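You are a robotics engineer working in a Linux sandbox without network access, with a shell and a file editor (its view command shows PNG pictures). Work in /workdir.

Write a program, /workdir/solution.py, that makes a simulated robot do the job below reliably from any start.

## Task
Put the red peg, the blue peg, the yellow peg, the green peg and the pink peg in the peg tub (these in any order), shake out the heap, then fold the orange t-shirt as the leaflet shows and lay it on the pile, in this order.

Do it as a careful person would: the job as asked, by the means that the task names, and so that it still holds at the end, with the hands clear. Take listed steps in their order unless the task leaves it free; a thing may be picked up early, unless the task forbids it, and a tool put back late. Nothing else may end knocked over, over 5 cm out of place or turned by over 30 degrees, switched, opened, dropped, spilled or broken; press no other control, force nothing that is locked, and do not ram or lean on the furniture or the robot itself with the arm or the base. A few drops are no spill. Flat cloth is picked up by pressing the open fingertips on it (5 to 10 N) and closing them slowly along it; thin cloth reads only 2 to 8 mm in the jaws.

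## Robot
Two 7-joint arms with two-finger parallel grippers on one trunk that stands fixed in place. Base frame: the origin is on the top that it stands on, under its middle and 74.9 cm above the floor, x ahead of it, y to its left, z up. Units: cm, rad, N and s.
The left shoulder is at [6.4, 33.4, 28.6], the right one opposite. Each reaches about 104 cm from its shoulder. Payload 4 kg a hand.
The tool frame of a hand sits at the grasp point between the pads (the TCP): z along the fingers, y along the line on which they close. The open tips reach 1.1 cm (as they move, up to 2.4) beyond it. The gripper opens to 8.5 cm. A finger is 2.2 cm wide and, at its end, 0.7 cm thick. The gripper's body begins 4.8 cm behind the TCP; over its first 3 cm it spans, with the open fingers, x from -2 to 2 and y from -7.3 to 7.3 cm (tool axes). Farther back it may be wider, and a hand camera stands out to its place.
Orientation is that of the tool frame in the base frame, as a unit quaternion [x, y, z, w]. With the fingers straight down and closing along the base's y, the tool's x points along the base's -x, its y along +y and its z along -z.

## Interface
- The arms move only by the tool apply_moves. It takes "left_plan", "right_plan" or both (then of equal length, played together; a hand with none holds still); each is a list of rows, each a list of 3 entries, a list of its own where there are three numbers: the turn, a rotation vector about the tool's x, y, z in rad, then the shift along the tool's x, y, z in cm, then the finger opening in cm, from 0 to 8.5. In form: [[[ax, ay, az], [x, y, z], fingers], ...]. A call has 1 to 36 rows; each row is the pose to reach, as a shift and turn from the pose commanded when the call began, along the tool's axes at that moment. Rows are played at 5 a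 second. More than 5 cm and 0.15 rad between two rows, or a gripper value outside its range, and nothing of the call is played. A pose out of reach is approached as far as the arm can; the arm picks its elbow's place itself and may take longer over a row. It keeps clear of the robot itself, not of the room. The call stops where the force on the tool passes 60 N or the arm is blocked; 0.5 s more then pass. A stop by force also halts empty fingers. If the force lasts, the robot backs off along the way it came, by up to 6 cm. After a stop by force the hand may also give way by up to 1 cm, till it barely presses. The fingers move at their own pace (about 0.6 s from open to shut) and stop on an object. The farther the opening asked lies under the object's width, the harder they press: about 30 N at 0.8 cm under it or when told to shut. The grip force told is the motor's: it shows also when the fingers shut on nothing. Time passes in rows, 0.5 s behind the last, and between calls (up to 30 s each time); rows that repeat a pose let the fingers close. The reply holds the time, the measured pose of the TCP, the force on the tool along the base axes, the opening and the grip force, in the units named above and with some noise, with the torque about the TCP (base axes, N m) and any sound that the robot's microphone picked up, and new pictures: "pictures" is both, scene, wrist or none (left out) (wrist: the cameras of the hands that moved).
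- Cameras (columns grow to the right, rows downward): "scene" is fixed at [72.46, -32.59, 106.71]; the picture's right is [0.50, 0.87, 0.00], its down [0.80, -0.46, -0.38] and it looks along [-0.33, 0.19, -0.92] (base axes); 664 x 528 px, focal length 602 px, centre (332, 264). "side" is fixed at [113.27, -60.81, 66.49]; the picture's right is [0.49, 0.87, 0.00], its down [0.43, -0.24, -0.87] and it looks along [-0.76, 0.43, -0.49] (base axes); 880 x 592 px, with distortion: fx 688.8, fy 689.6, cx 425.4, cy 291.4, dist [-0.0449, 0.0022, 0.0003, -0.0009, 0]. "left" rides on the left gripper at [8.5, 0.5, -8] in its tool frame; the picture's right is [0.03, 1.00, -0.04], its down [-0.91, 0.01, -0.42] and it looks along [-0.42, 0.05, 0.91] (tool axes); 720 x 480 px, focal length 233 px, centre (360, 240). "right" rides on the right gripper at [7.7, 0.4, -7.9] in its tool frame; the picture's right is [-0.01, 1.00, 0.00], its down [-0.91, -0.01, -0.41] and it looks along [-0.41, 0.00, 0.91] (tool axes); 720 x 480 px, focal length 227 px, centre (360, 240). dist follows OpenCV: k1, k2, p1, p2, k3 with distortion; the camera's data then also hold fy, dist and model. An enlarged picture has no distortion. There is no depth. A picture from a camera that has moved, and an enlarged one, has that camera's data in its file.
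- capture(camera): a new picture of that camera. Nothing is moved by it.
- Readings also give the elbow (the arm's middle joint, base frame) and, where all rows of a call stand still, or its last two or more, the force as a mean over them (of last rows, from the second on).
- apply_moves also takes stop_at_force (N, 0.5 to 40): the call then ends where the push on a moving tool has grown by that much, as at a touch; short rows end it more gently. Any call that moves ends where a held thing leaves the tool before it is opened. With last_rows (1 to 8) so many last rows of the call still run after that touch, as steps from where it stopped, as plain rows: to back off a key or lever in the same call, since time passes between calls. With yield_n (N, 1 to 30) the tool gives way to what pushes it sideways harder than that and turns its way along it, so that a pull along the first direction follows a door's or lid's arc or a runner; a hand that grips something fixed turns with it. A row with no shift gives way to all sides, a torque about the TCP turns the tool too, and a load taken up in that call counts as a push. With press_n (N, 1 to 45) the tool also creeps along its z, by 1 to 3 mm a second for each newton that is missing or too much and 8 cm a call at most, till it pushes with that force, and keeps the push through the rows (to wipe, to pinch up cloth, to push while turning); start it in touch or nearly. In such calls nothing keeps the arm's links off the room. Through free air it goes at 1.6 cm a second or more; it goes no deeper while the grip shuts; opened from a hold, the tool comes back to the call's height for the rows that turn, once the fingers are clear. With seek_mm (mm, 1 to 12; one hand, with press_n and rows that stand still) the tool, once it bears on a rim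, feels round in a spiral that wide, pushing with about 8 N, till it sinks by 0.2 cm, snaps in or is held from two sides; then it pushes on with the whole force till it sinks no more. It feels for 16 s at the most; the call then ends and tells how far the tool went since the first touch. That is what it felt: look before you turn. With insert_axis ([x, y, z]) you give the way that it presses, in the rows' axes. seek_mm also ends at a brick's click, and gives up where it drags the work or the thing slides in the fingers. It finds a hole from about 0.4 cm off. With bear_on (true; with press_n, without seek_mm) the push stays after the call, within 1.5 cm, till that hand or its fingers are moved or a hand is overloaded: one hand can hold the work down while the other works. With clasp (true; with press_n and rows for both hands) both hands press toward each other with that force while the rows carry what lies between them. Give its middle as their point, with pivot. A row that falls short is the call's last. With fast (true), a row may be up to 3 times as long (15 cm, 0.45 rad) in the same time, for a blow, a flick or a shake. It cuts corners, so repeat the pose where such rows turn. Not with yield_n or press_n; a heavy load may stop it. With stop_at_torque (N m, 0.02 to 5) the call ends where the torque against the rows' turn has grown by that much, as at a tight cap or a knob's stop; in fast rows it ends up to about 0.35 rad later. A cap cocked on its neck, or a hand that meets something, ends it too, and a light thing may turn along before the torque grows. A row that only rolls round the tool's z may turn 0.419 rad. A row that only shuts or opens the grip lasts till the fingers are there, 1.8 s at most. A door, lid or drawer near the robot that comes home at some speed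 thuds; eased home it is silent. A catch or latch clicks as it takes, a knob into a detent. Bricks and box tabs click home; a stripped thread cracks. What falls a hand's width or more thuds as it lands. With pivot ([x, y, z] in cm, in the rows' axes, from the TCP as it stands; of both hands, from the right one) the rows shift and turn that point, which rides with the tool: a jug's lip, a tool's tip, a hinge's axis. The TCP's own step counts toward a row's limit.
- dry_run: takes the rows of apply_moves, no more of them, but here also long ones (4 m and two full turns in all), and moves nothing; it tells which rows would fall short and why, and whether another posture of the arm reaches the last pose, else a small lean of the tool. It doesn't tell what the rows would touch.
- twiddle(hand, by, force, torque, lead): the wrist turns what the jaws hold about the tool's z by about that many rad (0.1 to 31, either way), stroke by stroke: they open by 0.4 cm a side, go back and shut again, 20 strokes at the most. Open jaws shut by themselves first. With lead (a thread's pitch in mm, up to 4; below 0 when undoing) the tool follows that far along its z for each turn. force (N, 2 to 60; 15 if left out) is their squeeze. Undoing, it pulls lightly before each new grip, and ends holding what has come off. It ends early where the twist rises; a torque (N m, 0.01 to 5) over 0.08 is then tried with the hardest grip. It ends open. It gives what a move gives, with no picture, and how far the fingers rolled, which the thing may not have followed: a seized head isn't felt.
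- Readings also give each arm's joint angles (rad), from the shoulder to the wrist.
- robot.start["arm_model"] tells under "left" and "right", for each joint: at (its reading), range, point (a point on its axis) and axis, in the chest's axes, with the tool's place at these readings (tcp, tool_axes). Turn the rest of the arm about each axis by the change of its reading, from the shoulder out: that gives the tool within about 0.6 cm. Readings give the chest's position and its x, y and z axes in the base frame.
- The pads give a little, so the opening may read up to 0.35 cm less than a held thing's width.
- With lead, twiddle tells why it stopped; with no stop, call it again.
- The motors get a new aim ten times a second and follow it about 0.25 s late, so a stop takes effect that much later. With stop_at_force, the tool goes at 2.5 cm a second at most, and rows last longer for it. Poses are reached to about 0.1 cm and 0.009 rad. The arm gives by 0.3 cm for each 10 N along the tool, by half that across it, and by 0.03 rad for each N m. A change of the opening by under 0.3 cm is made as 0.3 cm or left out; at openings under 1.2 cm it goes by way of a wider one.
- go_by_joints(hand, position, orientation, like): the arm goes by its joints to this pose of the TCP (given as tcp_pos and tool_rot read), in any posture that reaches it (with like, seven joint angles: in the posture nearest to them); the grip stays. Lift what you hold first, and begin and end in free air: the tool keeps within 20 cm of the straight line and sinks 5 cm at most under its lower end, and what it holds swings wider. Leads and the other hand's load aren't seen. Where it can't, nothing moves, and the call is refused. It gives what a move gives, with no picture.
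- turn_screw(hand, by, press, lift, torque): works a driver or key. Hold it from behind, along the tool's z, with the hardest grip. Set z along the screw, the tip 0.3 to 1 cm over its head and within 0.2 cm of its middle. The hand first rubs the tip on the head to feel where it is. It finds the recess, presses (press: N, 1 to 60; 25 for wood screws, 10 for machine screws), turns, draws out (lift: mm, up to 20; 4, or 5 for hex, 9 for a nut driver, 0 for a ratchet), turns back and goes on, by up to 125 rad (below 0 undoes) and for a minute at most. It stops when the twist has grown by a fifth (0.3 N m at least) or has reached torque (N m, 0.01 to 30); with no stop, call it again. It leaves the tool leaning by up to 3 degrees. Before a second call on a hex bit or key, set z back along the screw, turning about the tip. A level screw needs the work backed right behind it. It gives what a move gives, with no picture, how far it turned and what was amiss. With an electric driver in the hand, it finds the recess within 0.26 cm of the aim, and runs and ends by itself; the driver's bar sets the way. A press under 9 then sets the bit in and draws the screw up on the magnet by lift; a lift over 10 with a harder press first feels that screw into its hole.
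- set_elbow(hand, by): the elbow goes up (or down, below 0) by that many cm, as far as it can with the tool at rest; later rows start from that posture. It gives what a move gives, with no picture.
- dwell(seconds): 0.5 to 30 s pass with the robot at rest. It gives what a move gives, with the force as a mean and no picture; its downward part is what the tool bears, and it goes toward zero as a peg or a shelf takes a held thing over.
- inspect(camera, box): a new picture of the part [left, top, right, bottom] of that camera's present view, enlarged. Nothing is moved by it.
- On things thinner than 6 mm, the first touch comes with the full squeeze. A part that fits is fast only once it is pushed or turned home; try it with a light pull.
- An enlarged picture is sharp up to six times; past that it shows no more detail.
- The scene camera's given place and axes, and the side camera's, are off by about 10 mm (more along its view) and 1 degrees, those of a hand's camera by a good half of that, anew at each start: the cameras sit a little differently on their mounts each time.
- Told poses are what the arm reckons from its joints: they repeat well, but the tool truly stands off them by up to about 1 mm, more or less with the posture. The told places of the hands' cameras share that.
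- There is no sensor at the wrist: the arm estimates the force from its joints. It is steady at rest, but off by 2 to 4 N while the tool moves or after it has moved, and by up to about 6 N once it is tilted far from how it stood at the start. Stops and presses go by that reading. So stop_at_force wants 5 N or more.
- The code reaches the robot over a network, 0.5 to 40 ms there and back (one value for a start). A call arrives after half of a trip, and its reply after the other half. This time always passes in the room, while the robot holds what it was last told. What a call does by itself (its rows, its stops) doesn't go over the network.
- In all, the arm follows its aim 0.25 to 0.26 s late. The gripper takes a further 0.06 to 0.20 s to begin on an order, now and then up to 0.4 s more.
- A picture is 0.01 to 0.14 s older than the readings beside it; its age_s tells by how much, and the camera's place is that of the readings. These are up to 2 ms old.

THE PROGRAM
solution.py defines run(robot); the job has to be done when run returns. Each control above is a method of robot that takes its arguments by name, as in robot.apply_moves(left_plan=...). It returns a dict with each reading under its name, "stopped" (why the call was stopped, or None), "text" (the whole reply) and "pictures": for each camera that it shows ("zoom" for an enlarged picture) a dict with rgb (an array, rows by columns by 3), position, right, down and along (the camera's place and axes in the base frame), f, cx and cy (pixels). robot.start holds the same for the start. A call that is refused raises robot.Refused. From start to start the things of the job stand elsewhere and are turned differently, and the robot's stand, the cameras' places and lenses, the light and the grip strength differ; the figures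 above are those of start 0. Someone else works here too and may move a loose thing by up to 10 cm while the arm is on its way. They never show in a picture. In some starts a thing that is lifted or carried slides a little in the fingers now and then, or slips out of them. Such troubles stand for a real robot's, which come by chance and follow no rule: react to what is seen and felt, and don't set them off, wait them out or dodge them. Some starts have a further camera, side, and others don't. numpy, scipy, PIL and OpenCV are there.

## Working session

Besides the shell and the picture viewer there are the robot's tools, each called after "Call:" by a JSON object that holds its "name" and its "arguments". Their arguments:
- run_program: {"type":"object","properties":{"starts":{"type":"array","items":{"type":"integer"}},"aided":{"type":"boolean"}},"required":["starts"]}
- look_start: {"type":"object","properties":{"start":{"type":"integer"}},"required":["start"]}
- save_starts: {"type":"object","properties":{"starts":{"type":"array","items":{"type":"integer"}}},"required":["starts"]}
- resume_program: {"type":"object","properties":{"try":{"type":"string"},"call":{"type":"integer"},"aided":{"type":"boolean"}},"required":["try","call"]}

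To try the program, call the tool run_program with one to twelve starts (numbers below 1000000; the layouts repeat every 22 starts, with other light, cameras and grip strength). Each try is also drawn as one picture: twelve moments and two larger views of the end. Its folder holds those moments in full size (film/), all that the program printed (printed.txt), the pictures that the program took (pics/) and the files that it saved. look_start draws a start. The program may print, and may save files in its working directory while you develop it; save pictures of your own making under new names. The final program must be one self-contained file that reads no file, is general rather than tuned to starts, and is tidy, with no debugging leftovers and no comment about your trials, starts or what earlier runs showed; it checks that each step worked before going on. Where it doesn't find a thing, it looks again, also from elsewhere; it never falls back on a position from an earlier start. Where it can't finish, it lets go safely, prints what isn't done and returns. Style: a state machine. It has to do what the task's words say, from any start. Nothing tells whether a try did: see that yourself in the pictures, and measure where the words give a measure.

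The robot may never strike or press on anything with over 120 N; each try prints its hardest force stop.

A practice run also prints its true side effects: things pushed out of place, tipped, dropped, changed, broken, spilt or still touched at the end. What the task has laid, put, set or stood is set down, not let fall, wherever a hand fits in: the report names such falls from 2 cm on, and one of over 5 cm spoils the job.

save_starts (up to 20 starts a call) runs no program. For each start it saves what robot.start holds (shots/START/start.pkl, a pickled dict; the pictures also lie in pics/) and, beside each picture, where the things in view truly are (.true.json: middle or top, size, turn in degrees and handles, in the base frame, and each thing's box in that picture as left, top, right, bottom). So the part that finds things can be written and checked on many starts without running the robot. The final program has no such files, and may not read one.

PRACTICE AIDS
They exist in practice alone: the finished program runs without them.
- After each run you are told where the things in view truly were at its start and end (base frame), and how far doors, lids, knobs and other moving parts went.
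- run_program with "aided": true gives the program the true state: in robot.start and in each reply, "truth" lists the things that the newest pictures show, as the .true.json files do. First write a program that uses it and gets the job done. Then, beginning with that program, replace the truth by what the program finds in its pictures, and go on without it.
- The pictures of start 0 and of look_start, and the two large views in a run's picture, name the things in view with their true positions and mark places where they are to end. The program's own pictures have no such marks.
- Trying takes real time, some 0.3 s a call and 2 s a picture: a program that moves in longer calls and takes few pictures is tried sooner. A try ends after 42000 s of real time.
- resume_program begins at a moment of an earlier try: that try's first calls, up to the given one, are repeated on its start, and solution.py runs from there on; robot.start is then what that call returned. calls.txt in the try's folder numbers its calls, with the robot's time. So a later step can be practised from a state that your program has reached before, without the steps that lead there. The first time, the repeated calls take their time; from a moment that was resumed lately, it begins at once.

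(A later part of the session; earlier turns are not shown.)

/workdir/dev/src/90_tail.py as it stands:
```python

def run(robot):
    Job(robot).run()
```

View /workdir/view/a.png

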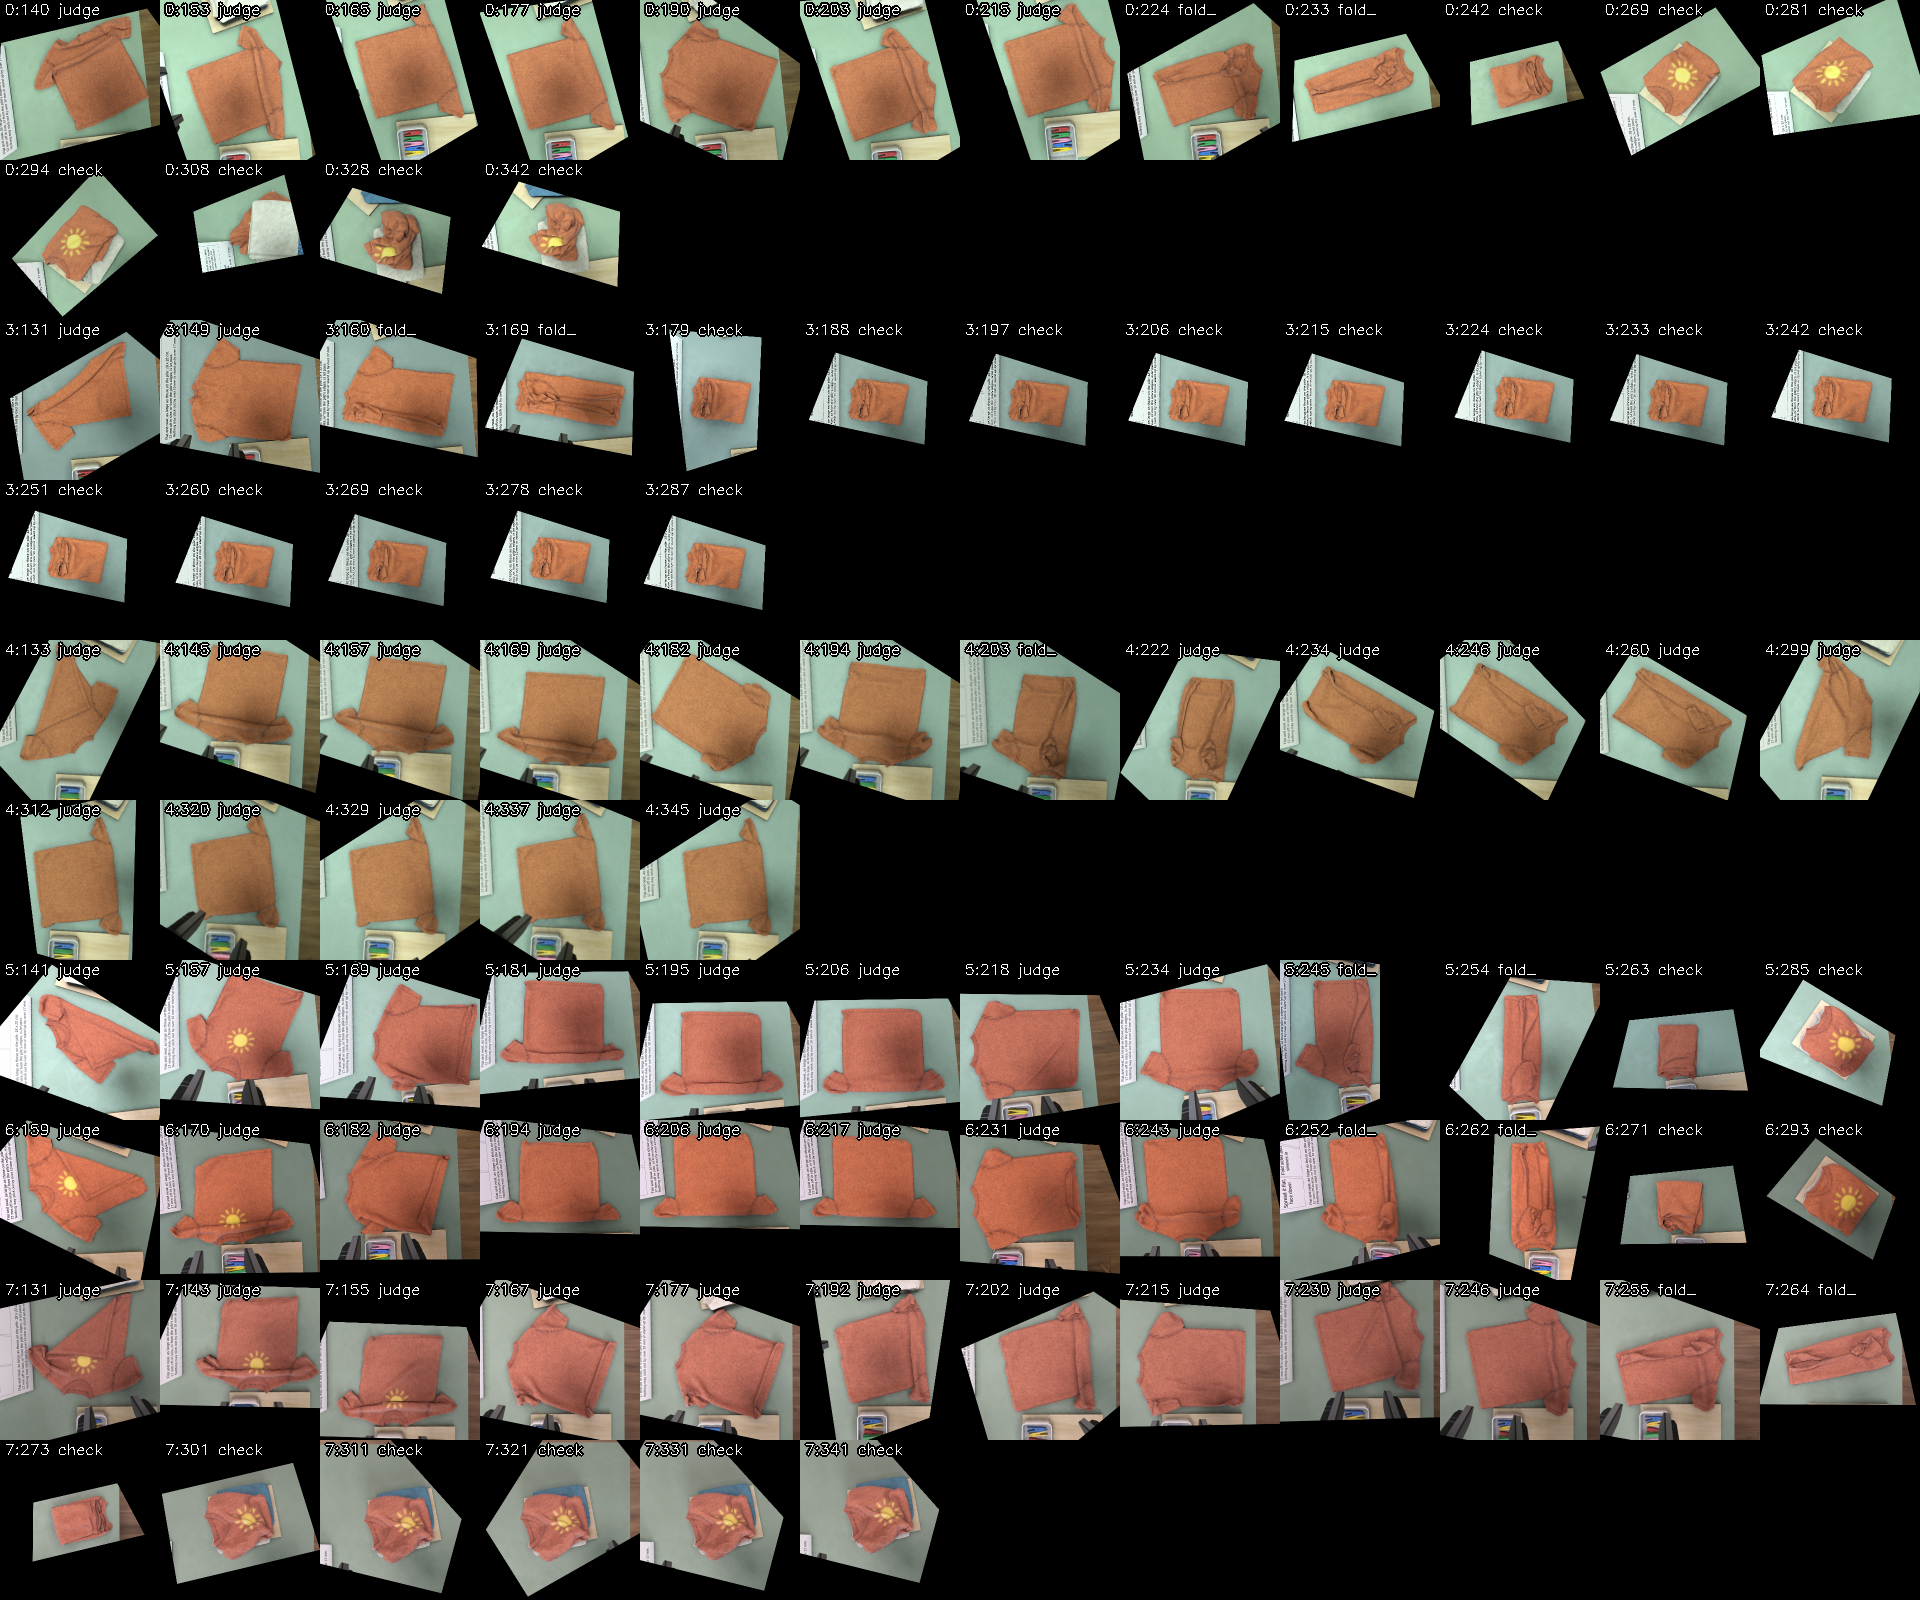

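```bash
cd /workdir && git log --oneline | head -5 && ls && wc -l dev/src/* && cat build.sh && ls tries 2>/dev/null | tail -5
```

```text
build.sh
dev
pics
runs
shots
solution.py
start0
tools
view
   90 dev/src/00_head.py
  378 dev/src/10_arms.py
  134 dev/src/20_view.py
   52 dev/src/22_eyes.py
  235 dev/src/25_room.py
  162 dev/src/30_shirt.py
   68 dev/src/35_layout.py
  105 dev/src/40_cloth.py
  216 dev/src/50_job.py
  145 dev/src/60_spread.py
  153 dev/src/70_fold.py
    3 dev/src/90_tail.py
 1741 total
#!/bin/sh
cd /workdir
if [ "$1" = final ]; then cat dev/src/*.py > solution.py; else cat dev/src/[0-8]*.py $EXTRA dev/src/90_tail.py dev/hooks.py $AFTER > solution.py; fi
python3 -c "import ast;ast.parse(open('/workdir/solution.py').read())"; wc -l solution.pybash: git: command not found
```

```bash
cd /workdir && cat dev/src/00_head.py dev/src/10_arms.py
```

```text
"""Put the pegs in their tub, shake out the orange t-shirt, fold it and lay it on the pile.

Lengths are in cm and angles in rad, in the robot's base frame. Job, at the end of the
file, is the state machine; Arms plans and plays its moves; Room and Shirt hold what the
pictures show.
"""
import copy
import itertools
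import math
from dataclasses import dataclass, replace

import cv2
import numpy as np
from scipy import ndimage
from scipy.optimize import least_squares
from scipy.spatial import cKDTree
from scipy.spatial.transform import Rotation

HANDS = ("left", "right")
SIDE = {"left": 1, "right": -1}
OTHER = {"left": "right", "right": "left"}
UP = np.array([0.0, 0.0, 1.0])
deg = math.radians


class Trouble(Exception):
    """A step did not go as planned."""


def norm(v):
    return np.linalg.norm(v, axis=-1)


def unit(v):
    v = np.asarray(v, float)
    return v / np.maximum(norm(v), 1e-9)[..., None]


def along(angle):
    return np.stack([np.cos(angle), np.sin(angle)], -1)


def angle_of(v):
    v = np.asarray(v, float)
    return np.arctan2(v[..., 1], v[..., 0])


def across(v):
    """The level direction a quarter turn to the left of v."""
    v = np.asarray(v, float)
    return np.stack([-v[..., 1], v[..., 0]], -1)


def wrap(angle, period=2 * math.pi):
    return (angle + period / 2) % period - period / 2


def over(value, limit=0.0):
    return np.maximum(value - limit, 0.0)


def xyz(xy, z):
    xy = np.asarray(xy, float)[..., :2]
    return np.concatenate([xy, np.broadcast_to(z, xy.shape[:-1])[..., None]], -1)


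@dataclass
class Frame:
    """A place on the table with a direction; local points are (ahead, to the left)."""
    origin: np.ndarray
    angle: float

    @property
    def ahead(self):
        return along(self.angle)

    @property
    def left(self):
        return across(self.ahead)

    def world(self, local):
        return self.origin + np.asarray(local, float) @ np.array([self.ahead, self.left])

    def local(self, world):
        return (np.asarray(world, float) - self.origin) @ np.array([self.ahead, self.left]).T

    def corners(self, size):
        return self.world(np.array([[1, 1], [1, -1], [-1, -1], [-1, 1]]) * np.asarray(size) / 2)


# ---------------------------------------------------------------- the arms

SHOULDER = {hand: np.array([6.0, 33.0 * SIDE[hand], 28.6]) for hand in HANDS}
REST = {hand: np.array([42.0, 44.0 * SIDE[hand], 36.0]) for hand in HANDS}
UPPER_ARM, FOREARM, WRIST_TO_TCP = 42.1, 31.4, 31.0
UNDOABLE = 30.0

# The longest step and turn of a row; the last of these needs fast rows.
GENTLE, STEADY, BRISK = (2.5, 0.12), (4.2, 0.13), (9.0, 0.3)


def hand_balls(grip):
    """Balls (x, y, z, radius) that enclose the hand, in its tool frame; the first five lie on its axis."""
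    finger, knuckle = grip / 2 + 0.4, 3.0 + grip / 4
    return np.array([(0, 0, -3, 1.5), (0, 0, -11, 4.5), (0, 0, -17, 4.2), (0, 0, -24, 4.5), (0, 0, -31, 5.2),
                     (0, finger, -1, 1.0), (0, -finger, -1, 1.0), (0, knuckle, -5.5, 2.3), (0, -knuckle, -5.5, 2.3),
                     (8.5, 0, -8.5, 2.6), (-3.9, 0, -11, 2.3), (6, 2.3, -17.5, 3), (6, -2.3, -17.5, 3)], float)


def tip_offset(axes, grip):
    """From the TCP to the lowest edge of the fingertips."""
    beyond = np.sqrt(5.715 ** 2 - (np.asarray(grip) / 2 - 0.55) ** 2) - 3.27
    return axes[..., 2] * beyond[..., None] - axes[..., 0] * np.clip(5 * axes[..., 2:, 0], -1, 1)


def tool_axes(heading, lean):
    """The camera's side faces `heading`; then the fingertips swing out from straight down by `lean`."""
    turn = Rotation.from_rotvec(xyz(-across(lean), 0.0)) * Rotation.from_rotvec(np.asarray(heading)[..., None] * UP)
    return turn.as_matrix() * [1, -1, -1]


def tool_of(poses):
    """The TCP and tool axes of poses, which are (fingertip x, y, z, heading, lean x, lean y, grip)."""
    axes = tool_axes(poses[..., 3], poses[..., 4:6])
    return poses[..., :3] - tip_offset(axes, poses[..., 6]), axes


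def azimuth(hand, point):
    return angle_of(np.asarray(point)[..., :2] - SHOULDER[hand][:2])


def raised_elbow(hand, wrist):
    """The centre of the circle that the elbow can swing round, and the elbow at its highest."""
    span = np.clip(norm(wrist - SHOULDER[hand]), 12.0, UPPER_ARM + FOREARM - 0.05)[..., None]
    line = unit(wrist - SHOULDER[hand])
    foot = (UPPER_ARM ** 2 - FOREARM ** 2 + span ** 2) / (2 * span)
    centre = SHOULDER[hand] + foot * line
    return centre, centre + np.sqrt(UPPER_ARM ** 2 - foot ** 2) * unit(UP - line * line[..., 2:])


def strain(hand, points):
    """A quick measure of how awkward places are for a hand's fingertips."""
    radius = norm(points[..., :2] - SHOULDER[hand][:2])
    upright, leaning = (np.sqrt(over(72.0 ** 2 - (points[..., 2] + 33.4 * math.cos(lean) - 28.6) ** 2))
                        + 33.4 * math.sin(lean) for lean in (deg(10), deg(60)))
    far = 2.0 * (over(radius, upright) / (leaning - upright)) ** 2 + 3.0 * over(radius, leaning - 1)
    return far + (over(28.0, radius) / 8) ** 3 + over(15.0, norm(points[..., :2] - SHOULDER[OTHER[hand]][:2]))


def pair_strain(left, right):
    """The same for both hands, with the cost of arms that come close or cross."""
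    gaps = []
    for hand, own, other in (("left", left, right), ("right", right, left)):
        arm, offset = own[..., :2] - SHOULDER[hand][:2], other[..., :2] - SHOULDER[hand][:2]
        beside = -SIDE[hand] * (across(unit(arm)) * offset).sum(-1)
        gaps.append(np.where((unit(arm) * offset).sum(-1) < norm(arm), beside, norm(offset - arm)))
    return strain("left", left) + strain("right", right) + (over(11.0, np.minimum(*gaps)) / 7) ** 2


@dataclass
class Way:
    """A point of a path for the fingertips; the planner picks how the hand is turned there."""
    at: np.ndarray
    grip: float = 0.0
    jaws: float = None          # if given, the jaws close level, along this direction
    slack: float = 0.0          # or up to this far off it
    tilt: float = deg(50)       # and the hand tilts about that line by no more than this
    cant: float = 0.0           # how far the jaws may be out of level
    pitch: float = 0.0          # the tilt about the jaws' line from which `tilt` counts
    turn: float = 0.0           # how far what is held has turned since the last point
    sees: np.ndarray = None     # if given, `at` is a place for the camera, which has to see these points


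class Stances:
    """The poses that a hand might take at one point of a path, with the room they need and their cost."""

    def __init__(self, hand, poses, cost, room):
        tcp, axes = tool_of(poses)
        shoulder, wrist = SHOULDER[hand], tcp - WRIST_TO_TCP * axes[..., 2]
        elbow = raised_elbow(hand, wrist)[1]
        on_hand = hand_balls(poses[0, 6])
        on_arm = [wrist + f * (elbow - wrist) for f in (0.25, 0.5, 0.75, 1.0)]
        on_arm += [elbow + f * (shoulder - elbow) for f in (0.2, 0.4, 0.6)]
        balls = np.concatenate([tcp[:, None] + on_hand[:, :3] @ axes.transpose(0, 2, 1), np.stack(on_arm, 1)], 1)
        self.radii = np.array([*on_hand[:, 3], 4.6, 4.6, 4.8, 6.0, 5.0, 5.0, 5.0])
        cost = cost + self._joint_cost(shoulder, elbow, wrist, axes) + 0.5 * norm(poses[:, 4:6])
        keep = cost < cost.min() + 25
        cost, poses, balls = cost[keep], poses[keep], balls[keep]
        bulky = self.radii > 2
        columns = np.min([np.hypot(norm(balls[:, :13, :2] - s[:2]), over(balls[:, :13, 2], 30.0)) - 2.5 * (s is not shoulder)
                          for s in SHOULDER.values()], 0) - np.where(balls[:, :13, 2] > 20, 5.5, 4.6)
        spare = room.distance(balls) - self.radii
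        cost += 3.0 * over(1.5, spare)[:, bulky].sum(1) + 1.2 * over(5.5, spare[:, 13:].min(1))
        cost += 6.0 * over(self.radii + 0.5, balls[..., 2] - room.table)[:, bulky].sum(1)
        cost += 3.0 * over(self.radii[:13] + 1.5, columns).sum(1)
        keep = np.argsort(cost)[:450]
        self.poses, self.cost, self.balls = poses[keep], cost[keep], balls[keep]

    @staticmethod
    def _joint_cost(shoulder, elbow, wrist, axes):
        span, forearm = norm(wrist - shoulder), unit(wrist - elbow)
        outward = unit(xyz(wrist - shoulder, 0.0))
        pitch = np.arcsin((unit(elbow - shoulder) * outward).sum(-1))
        hinge = np.cross(forearm, axes[..., 2])
        bend = np.arccos(np.clip((forearm * axes[..., 2]).sum(-1), -1, 1))
        droop = np.arcsin(np.clip((hinge * np.cross(UP, outward)).sum(-1), -1, 1))
        roll = np.arccos(np.clip(-(unit(hinge) * axes[..., 1]).sum(-1), -1, 1))
        return (12 * over(span, 72.0) + 0.05 * over(span, 62.0) + 12 * over(26.0, span) + 1.5 * over(deg(10), pitch)
                + 40 * over(bend, deg(110)) + 12 * over(deg(18), droop) + 20 * over(roll, deg(145)) + 0.04 * roll ** 2)

    def crowding(self, other, choice, slim):
        """The cost of coming near the other arm; a slim arm has nothing standing off its axis."""
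        use = np.r_[0:5, 13:20] if slim else np.arange(20)
        balls, radii = other.balls[choice, use], other.radii[use]
        flat = self.balls.reshape(-1, 3)
        apart = np.sqrt(over((flat ** 2).sum(1)[:, None] + (balls ** 2).sum(1) - 2 * flat @ balls.T))
        gap = ((apart - radii).min(1).reshape(len(self.poses), -1) - self.radii).min(1)
        return 6.0 * over(1.0, gap) + 0.15 * over(4.0, gap)


class Arms:
    """Plans and plays the moves of both arms."""

    def __init__(self, robot, room):
        self.robot, self.room, self.now = robot, room, robot.start
        self.grip = {hand: min(8.5, self.opening(hand)) for hand in HANDS}
        self.mount = {}
        for hand in HANDS:
            picture = robot.start["pictures"].get(hand) or robot.capture(camera=hand)["pictures"][hand]
            tcp, axes = self.tool(hand)
            self.mount[hand] = ((picture["position"] - tcp) @ axes,
                                np.array([picture["right"], picture["down"], picture["along"]]) @ axes,
                                np.array([picture["cx"], picture["cy"]]) / picture["f"])

    def tool(self, hand):
        return np.array(self.now[hand + "_tcp_pos"]), Rotation.from_quat(self.now[hand + "_tool_rot"]).as_matrix()

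    def pose(self, hand):
        tcp, axes = self.tool(hand)
        tip = tcp + tip_offset(axes, self.grip[hand])
        lean = unit(axes[:2, 2]) * math.acos(min(1.0, -axes[2, 2]))
        upright = Rotation.from_rotvec(xyz(across(lean), 0.0)).apply(axes[:, 0])
        heading = azimuth(hand, tip) + wrap(angle_of(upright) - azimuth(hand, tip))
        return np.array([*tip, heading, *lean, self.grip[hand]])

    def tip(self, hand):
        return self.pose(hand)[:3]

    def opening(self, hand):
        return float(self.now[hand + "_opening"])

    def force(self, hand):
        return np.array(self.now[hand + "_wrist_force"])

    def call(self, control, **arguments):
        try:
            reply = getattr(self.robot, control)(**arguments)
        except self.robot.Refused as refusal:
            raise Trouble(f"{control} was refused: {refusal}") from refusal
        if "left_tcp_pos" in reply:
            self.now = reply
        return reply

    # ---- planning

    def stances(self, hand, way):
        facing = azimuth(hand, way.at)
        if way.jaws is None:
            turn, out, side = (np.radians(a).ravel() for a in np.meshgrid(
                np.arange(-150, 151, 15), (-45, -30, -15, 0, 12, 24, 36, 48, 60, 70), (-32, -14, 0, 14, 32)))
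            heading = round(facing / deg(15)) * deg(15) + turn
            lean, cost = out[:, None] * along(facing) + side[:, None] * across(along(facing)), 0 * turn
        else:
            off, flip, out, side = (a.ravel() for a in np.meshgrid(
                np.linspace(-way.slack, way.slack, 1 + 2 * math.ceil(way.slack / deg(15) - 0.01)), (-1, 0, 1),
                np.linspace(-way.tilt, way.tilt, 1 + 2 * math.ceil(way.tilt / deg(7))),
                np.linspace(-way.cant, way.cant, 1 + 2 * math.ceil(way.cant / deg(8)))))
            heading = facing + wrap(way.jaws + math.pi / 2 + off - facing, math.pi) + flip * math.pi
            lean = (way.pitch + out[:, None]) * along(heading) + side[:, None] * across(along(heading))
            cost = 1.5 * off ** 2 + out ** 2 + 20 * side ** 2 + 99 * (np.abs(heading - facing) > deg(165))
        tips = np.tile(np.asarray(way.at, float), (len(heading), 1))
        if way.sees is not None:
            shifts = np.repeat([-24.0, -16.0, -8.0, 0.0, 10.0], len(heading))
            heading, lean = np.tile(heading, 5), np.tile(lean, (5, 1))
            tips, cost = self._viewpoints(hand, way, way.at + shifts[:, None] * xyz(along(facing), 0.0), heading, lean)
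            cost += 0.1 * np.abs(shifts)
        keep = cost < cost.min() + 12
        poses = np.column_stack([tips, heading, lean, np.full(len(tips), way.grip)])
        return Stances(hand, poses[keep], cost[keep], self.room)

    def _viewpoints(self, hand, way, cameras, heading, lean):
        """The fingertips' places for these places of the camera, and the cost of what it would miss."""
        offset, camera_axes, half_field = self.mount[hand]
        axes = tool_axes(heading, lean)
        rays = unit(way.sees - cameras[:, None]) @ axes
        seen = rays @ camera_axes.T
        outside = over(np.abs(np.arctan2(seen[..., :2], seen[..., 2:])), np.arctan(half_field) - 0.05).sum(-1)
        covered = over(np.arctan2(-rays[..., 0], rays[..., 2]), math.atan2(offset[0] - 1.8, 2.5 - offset[2]))
        return cameras - axes @ offset + tip_offset(axes, way.grip), 25 * (outside + covered).max(1)

    def plan(self, ways, from_here=True):
        """The cheapest poses through each hand's ways, and the cost of the worst point and of the whole."""
        count = len(next(iter(ways.values())))
        stances, steps = {}, {}
        for hand in HANDS if from_here else ways:
            first = [Stances(hand, self.pose(hand)[None], 0.0, self.room)] if from_here else []
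            for stance in first:
                stance.cost = np.zeros(1)
            stances[hand] = first + [self.stances(hand, way) for way in ways[hand]] if hand in ways else first * (count + 1)
            turns = [way.turn for way in ways[hand]][0 if from_here else 1:] if hand in ways else [0.0] * count
            steps[hand] = [self._step_cost(a.poses, b.poses, turn)
                           for a, b, turn in zip(stances[hand], stances[hand][1:], turns)]
        extra = {hand: [0.0] * len(stances[hand]) for hand in stances}
        chosen = {hand: self._cheapest(stances[hand], steps[hand], extra[hand]) for hand in stances}
        for slim, hand in itertools.product((True, False), HANDS) if len(stances) == 2 else ():
            extra[hand] = [own.crowding(other, choice, slim) for own, other, choice
                           in zip(stances[hand], stances[OTHER[hand]], chosen[OTHER[hand]][0])]
            chosen[hand] = self._cheapest(stances[hand], steps[hand], extra[hand])
        worst = max((stance.cost + more)[choice] for hand in stances for stance, more, choice
                    in list(zip(stances[hand], extra[hand], chosen[hand][0]))[-count:])
        poses = {hand: np.array([s.poses[c] for s, c in zip(stances[hand], chosen[hand][0])])[-count:] for hand in ways}
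        return poses, worst, sum(total for _, total in chosen.values())

    @staticmethod
    def _step_cost(before, after, turn):
        before, after = before.astype(np.float32), after.astype(np.float32)
        twist = np.abs(after[None, :, 3] - before[:, None, 3] - np.float32(turn))
        swing = np.hypot(after[None, :, 4] - before[:, None, 4], after[None, :, 5] - before[:, None, 5])
        stiff = 1.5 if max(before[0, 6], after[0, 6]) < 2 else 0.15
        short = 1 + 20 * math.exp(-norm(after[0, :3] - before[0, :3]) / 3)
        return short * (stiff * twist + 0.3 * swing) + 0.2 * twist ** 2 + 0.6 * swing ** 2

    @staticmethod
    def _cheapest(stances, steps, extra):
        total, back = stances[0].cost + extra[0], []
        for stance, step, more in zip(stances[1:], steps, extra[1:]):
            through = total[:, None].astype(np.float32) + step
            back.append(through.argmin(0))
            total = through.min(0) + stance.cost + more
        choices = [int(total.argmin())]
        for pointers in reversed(back):
            choices.insert(0, int(pointers[choices[0]]))
        return choices, float(total.min())

    def cost(self, ways):
        return self.plan(ways, from_here=False)[2]

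    # ---- moving

    def play(self, poses, pace=STEADY, hold=0, **options):
        """Go through the poses; returns whether a touch that was asked for ended the move."""
        paths = {hand: [self.pose(hand)] for hand in poses}
        for goals in zip(*poses.values()):
            rows = 1
            for path, goal in zip(paths.values(), goals):
                turn = math.hypot(goal[3] - path[-1][3], norm(goal[4:6] - path[-1][4:6]))
                rows = max(rows, math.ceil(norm(goal[:3] - path[-1][:3]) / pace[0]), math.ceil(turn / pace[1]))
            while not all(self._within(np.linspace(path[-1], goal, rows + 1), pace)
                          for path, goal in zip(paths.values(), goals)):
                rows += 1
            for path, goal in zip(paths.values(), goals):
                path.extend(np.linspace(path[-1], goal, rows + 1)[1:])
        paths = {hand: np.array(path[1:] + path[-1:] * hold) for hand, path in paths.items()}
        if pace[0] > 5:
            options["fast"] = True
        done, setbacks = 0, 0
        while done < len(next(iter(paths.values()))):
            part = {hand: path[done:done + 36] for hand, path in paths.items()}
            reply = self.call("apply_moves", pictures="none", **options,
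                              **{hand + "_plan": self._rows(hand, path) for hand, path in part.items()})
            self.grip.update({hand: float(path[-1, 6]) for hand, path in part.items()})
            slipped = "left the tool" in (reply["stopped"] or "")
            if reply["stopped"] and not slipped:
                if "stop_at_force" in options:
                    return True
                raise Trouble(f"a move was stopped: {reply['stopped']}")
            misses = np.max([norm((path - self.pose(hand))[:, :6] * [1, 1, 1, 0, 5, 5]) for hand, path in part.items()], 0)
            if not slipped and (misses[-1] < 1.5 or "press_n" in options):
                done += 36
                continue
            if slipped and any(self.opening(hand) < self.grip[hand] + 0.08 for hand in part if self.grip[hand] < 2):
                raise Trouble("what was held left the fingers")
            if setbacks > 2 or not (slipped or any([self.raise_elbow(hand) for hand in part])):
                raise Trouble("a move fell short")
            done, setbacks = done + int(misses.argmin()), setbacks + 1
        return False

    @staticmethod
    def _within(path, pace):
        tcp, axes = tool_of(path)
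        turns = Rotation.from_matrix(axes[:-1].transpose(0, 2, 1) @ axes[1:]).magnitude()
        return norm(np.diff(tcp, axis=0)).max() <= pace[0] + 0.5 and turns.max() <= pace[1] + 0.005

    def _rows(self, hand, path):
        origin, start = self.tool(hand)
        tcp, axes = tool_of(path)
        turns, shifts = Rotation.from_matrix(start.T @ axes).as_rotvec(), (tcp - origin) @ start
        return [[t.tolist(), s.tolist(), float(g)] for t, s, g in zip(turns, shifts, np.clip(path[:, 6], 0, 8.5))]

    def nudge(self, shifts, grip=None, **options):
        """Shift hands from where they are, through one offset or several, without turning them."""
        poses = {}
        for hand, offsets in shifts.items():
            poses[hand] = self.pose(hand) + np.pad(np.atleast_2d(offsets).astype(float), ((0, 0), (0, 4)))
            poses[hand][:, 6] = self.grip[hand] if grip is None else grip
        return self.play(poses, **options)

    def go(self, ways, then=None, **options):
        """Go through the ways, in poses from which the ways in `then` can follow."""
        count = len(next(iter(ways.values())))
        then = then or {}
        more = max(map(len, then.values()), default=0)
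        poses, worst, _ = self.plan({hand: path + then.get(hand, path[-1:] * more) for hand, path in ways.items()})
        if worst > UNDOABLE:
            raise Trouble("the arms can't get there")
        return self.play({hand: path[:count] for hand, path in poses.items()}, **options)

    def travel(self, goals, clearance, then=None):
        """Take empty hands over everything to their goals; a hand without one goes to its rest."""
        goals = dict(goals)
        for hand in HANDS:
            if hand not in goals and norm(self.tip(hand) - REST[hand]) > 2:
                goals[hand] = Way(REST[hand], max(self.grip[hand], 3.0))
        if not goals:
            return
        count = 1 + math.ceil(max(norm((goal.at - self.tip(hand))[:2]) for hand, goal in goals.items()) / 20)
        self.go({hand: self._arc(hand, goal, clearance, count) for hand, goal in goals.items()}, then, pace=BRISK)
        for hand in goals:
            self.raise_elbow(hand)
            if abs(self.now[hand + "_joint angles"][0] + SIDE[hand] * azimuth(hand, self.tip(hand))) > 1.7:
                self.unwind(hand, self.pose(hand)[:6])

    def rise(self, height):
        """Open both hands and take them up to at least that height, and toward the middle of their reach."""
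        shifts = {}
        for hand in HANDS:
            tip = self.tip(hand)
            climb, radius = over(height, tip[2]), norm(tip[:2] - SHOULDER[hand][:2])
            back = xyz(along(azimuth(hand, tip)), 0.0) * np.clip(48 - radius, -0.8 * climb, 0.4 * climb)
            shifts[hand] = [min(climb, 5.0) * UP + 0.1 * back, climb * UP + back]
        self.nudge(shifts, grip=4.0)

    def _arc(self, hand, goal, clearance, count):
        end = goal.at if goal.sees is None else self.stances(hand, goal).poses[0, :3]
        ends = [(azimuth(hand, p), norm(p[:2] - SHOULDER[hand][:2]), p[2]) for p in (self.tip(hand), end)]
        fine, coarse = (np.linspace(*ends, n) for n in (25, count))
        track, stops = (SHOULDER[hand][:2] + along(p[:, 0]) * p[:, 1:2] for p in (fine, coarse))
        height = max(self.room.highest(track, 4.0) + 5.0, self.room.table + clearance)
        return [Way(xyz(xy, max(z, height)), goal.grip) for xy, z in zip(stops, coarse[:, 2])] + [goal]

    def swivel(self, hand):
        """How far the elbow has drifted from its highest place."""
        tcp, axes = self.tool(hand)
        return norm(raised_elbow(hand, tcp - WRIST_TO_TCP * axes[:, 2])[1] - self.now[hand + "_elbow"])

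    def raise_elbow(self, hand):
        drifted = self.swivel(hand) > 9
        if drifted:
            self.call("set_elbow", hand=hand, by=20)
        return drifted

    def unwind(self, hand, pose):
        """Go by the joints to a pose high over the table, elbow up and wrist unwound."""
        tcp, axes = tool_of(np.array([*pose, self.grip[hand]]))
        self.call("go_by_joints", hand=hand, position=tcp.tolist(), orientation=Rotation.from_matrix(axes).as_quat().tolist(),
                  like=[float(-SIDE[hand] * azimuth(hand, tcp)), 0.4, 0.0, 1.5, 0.0, 1.2, 0.0])
```

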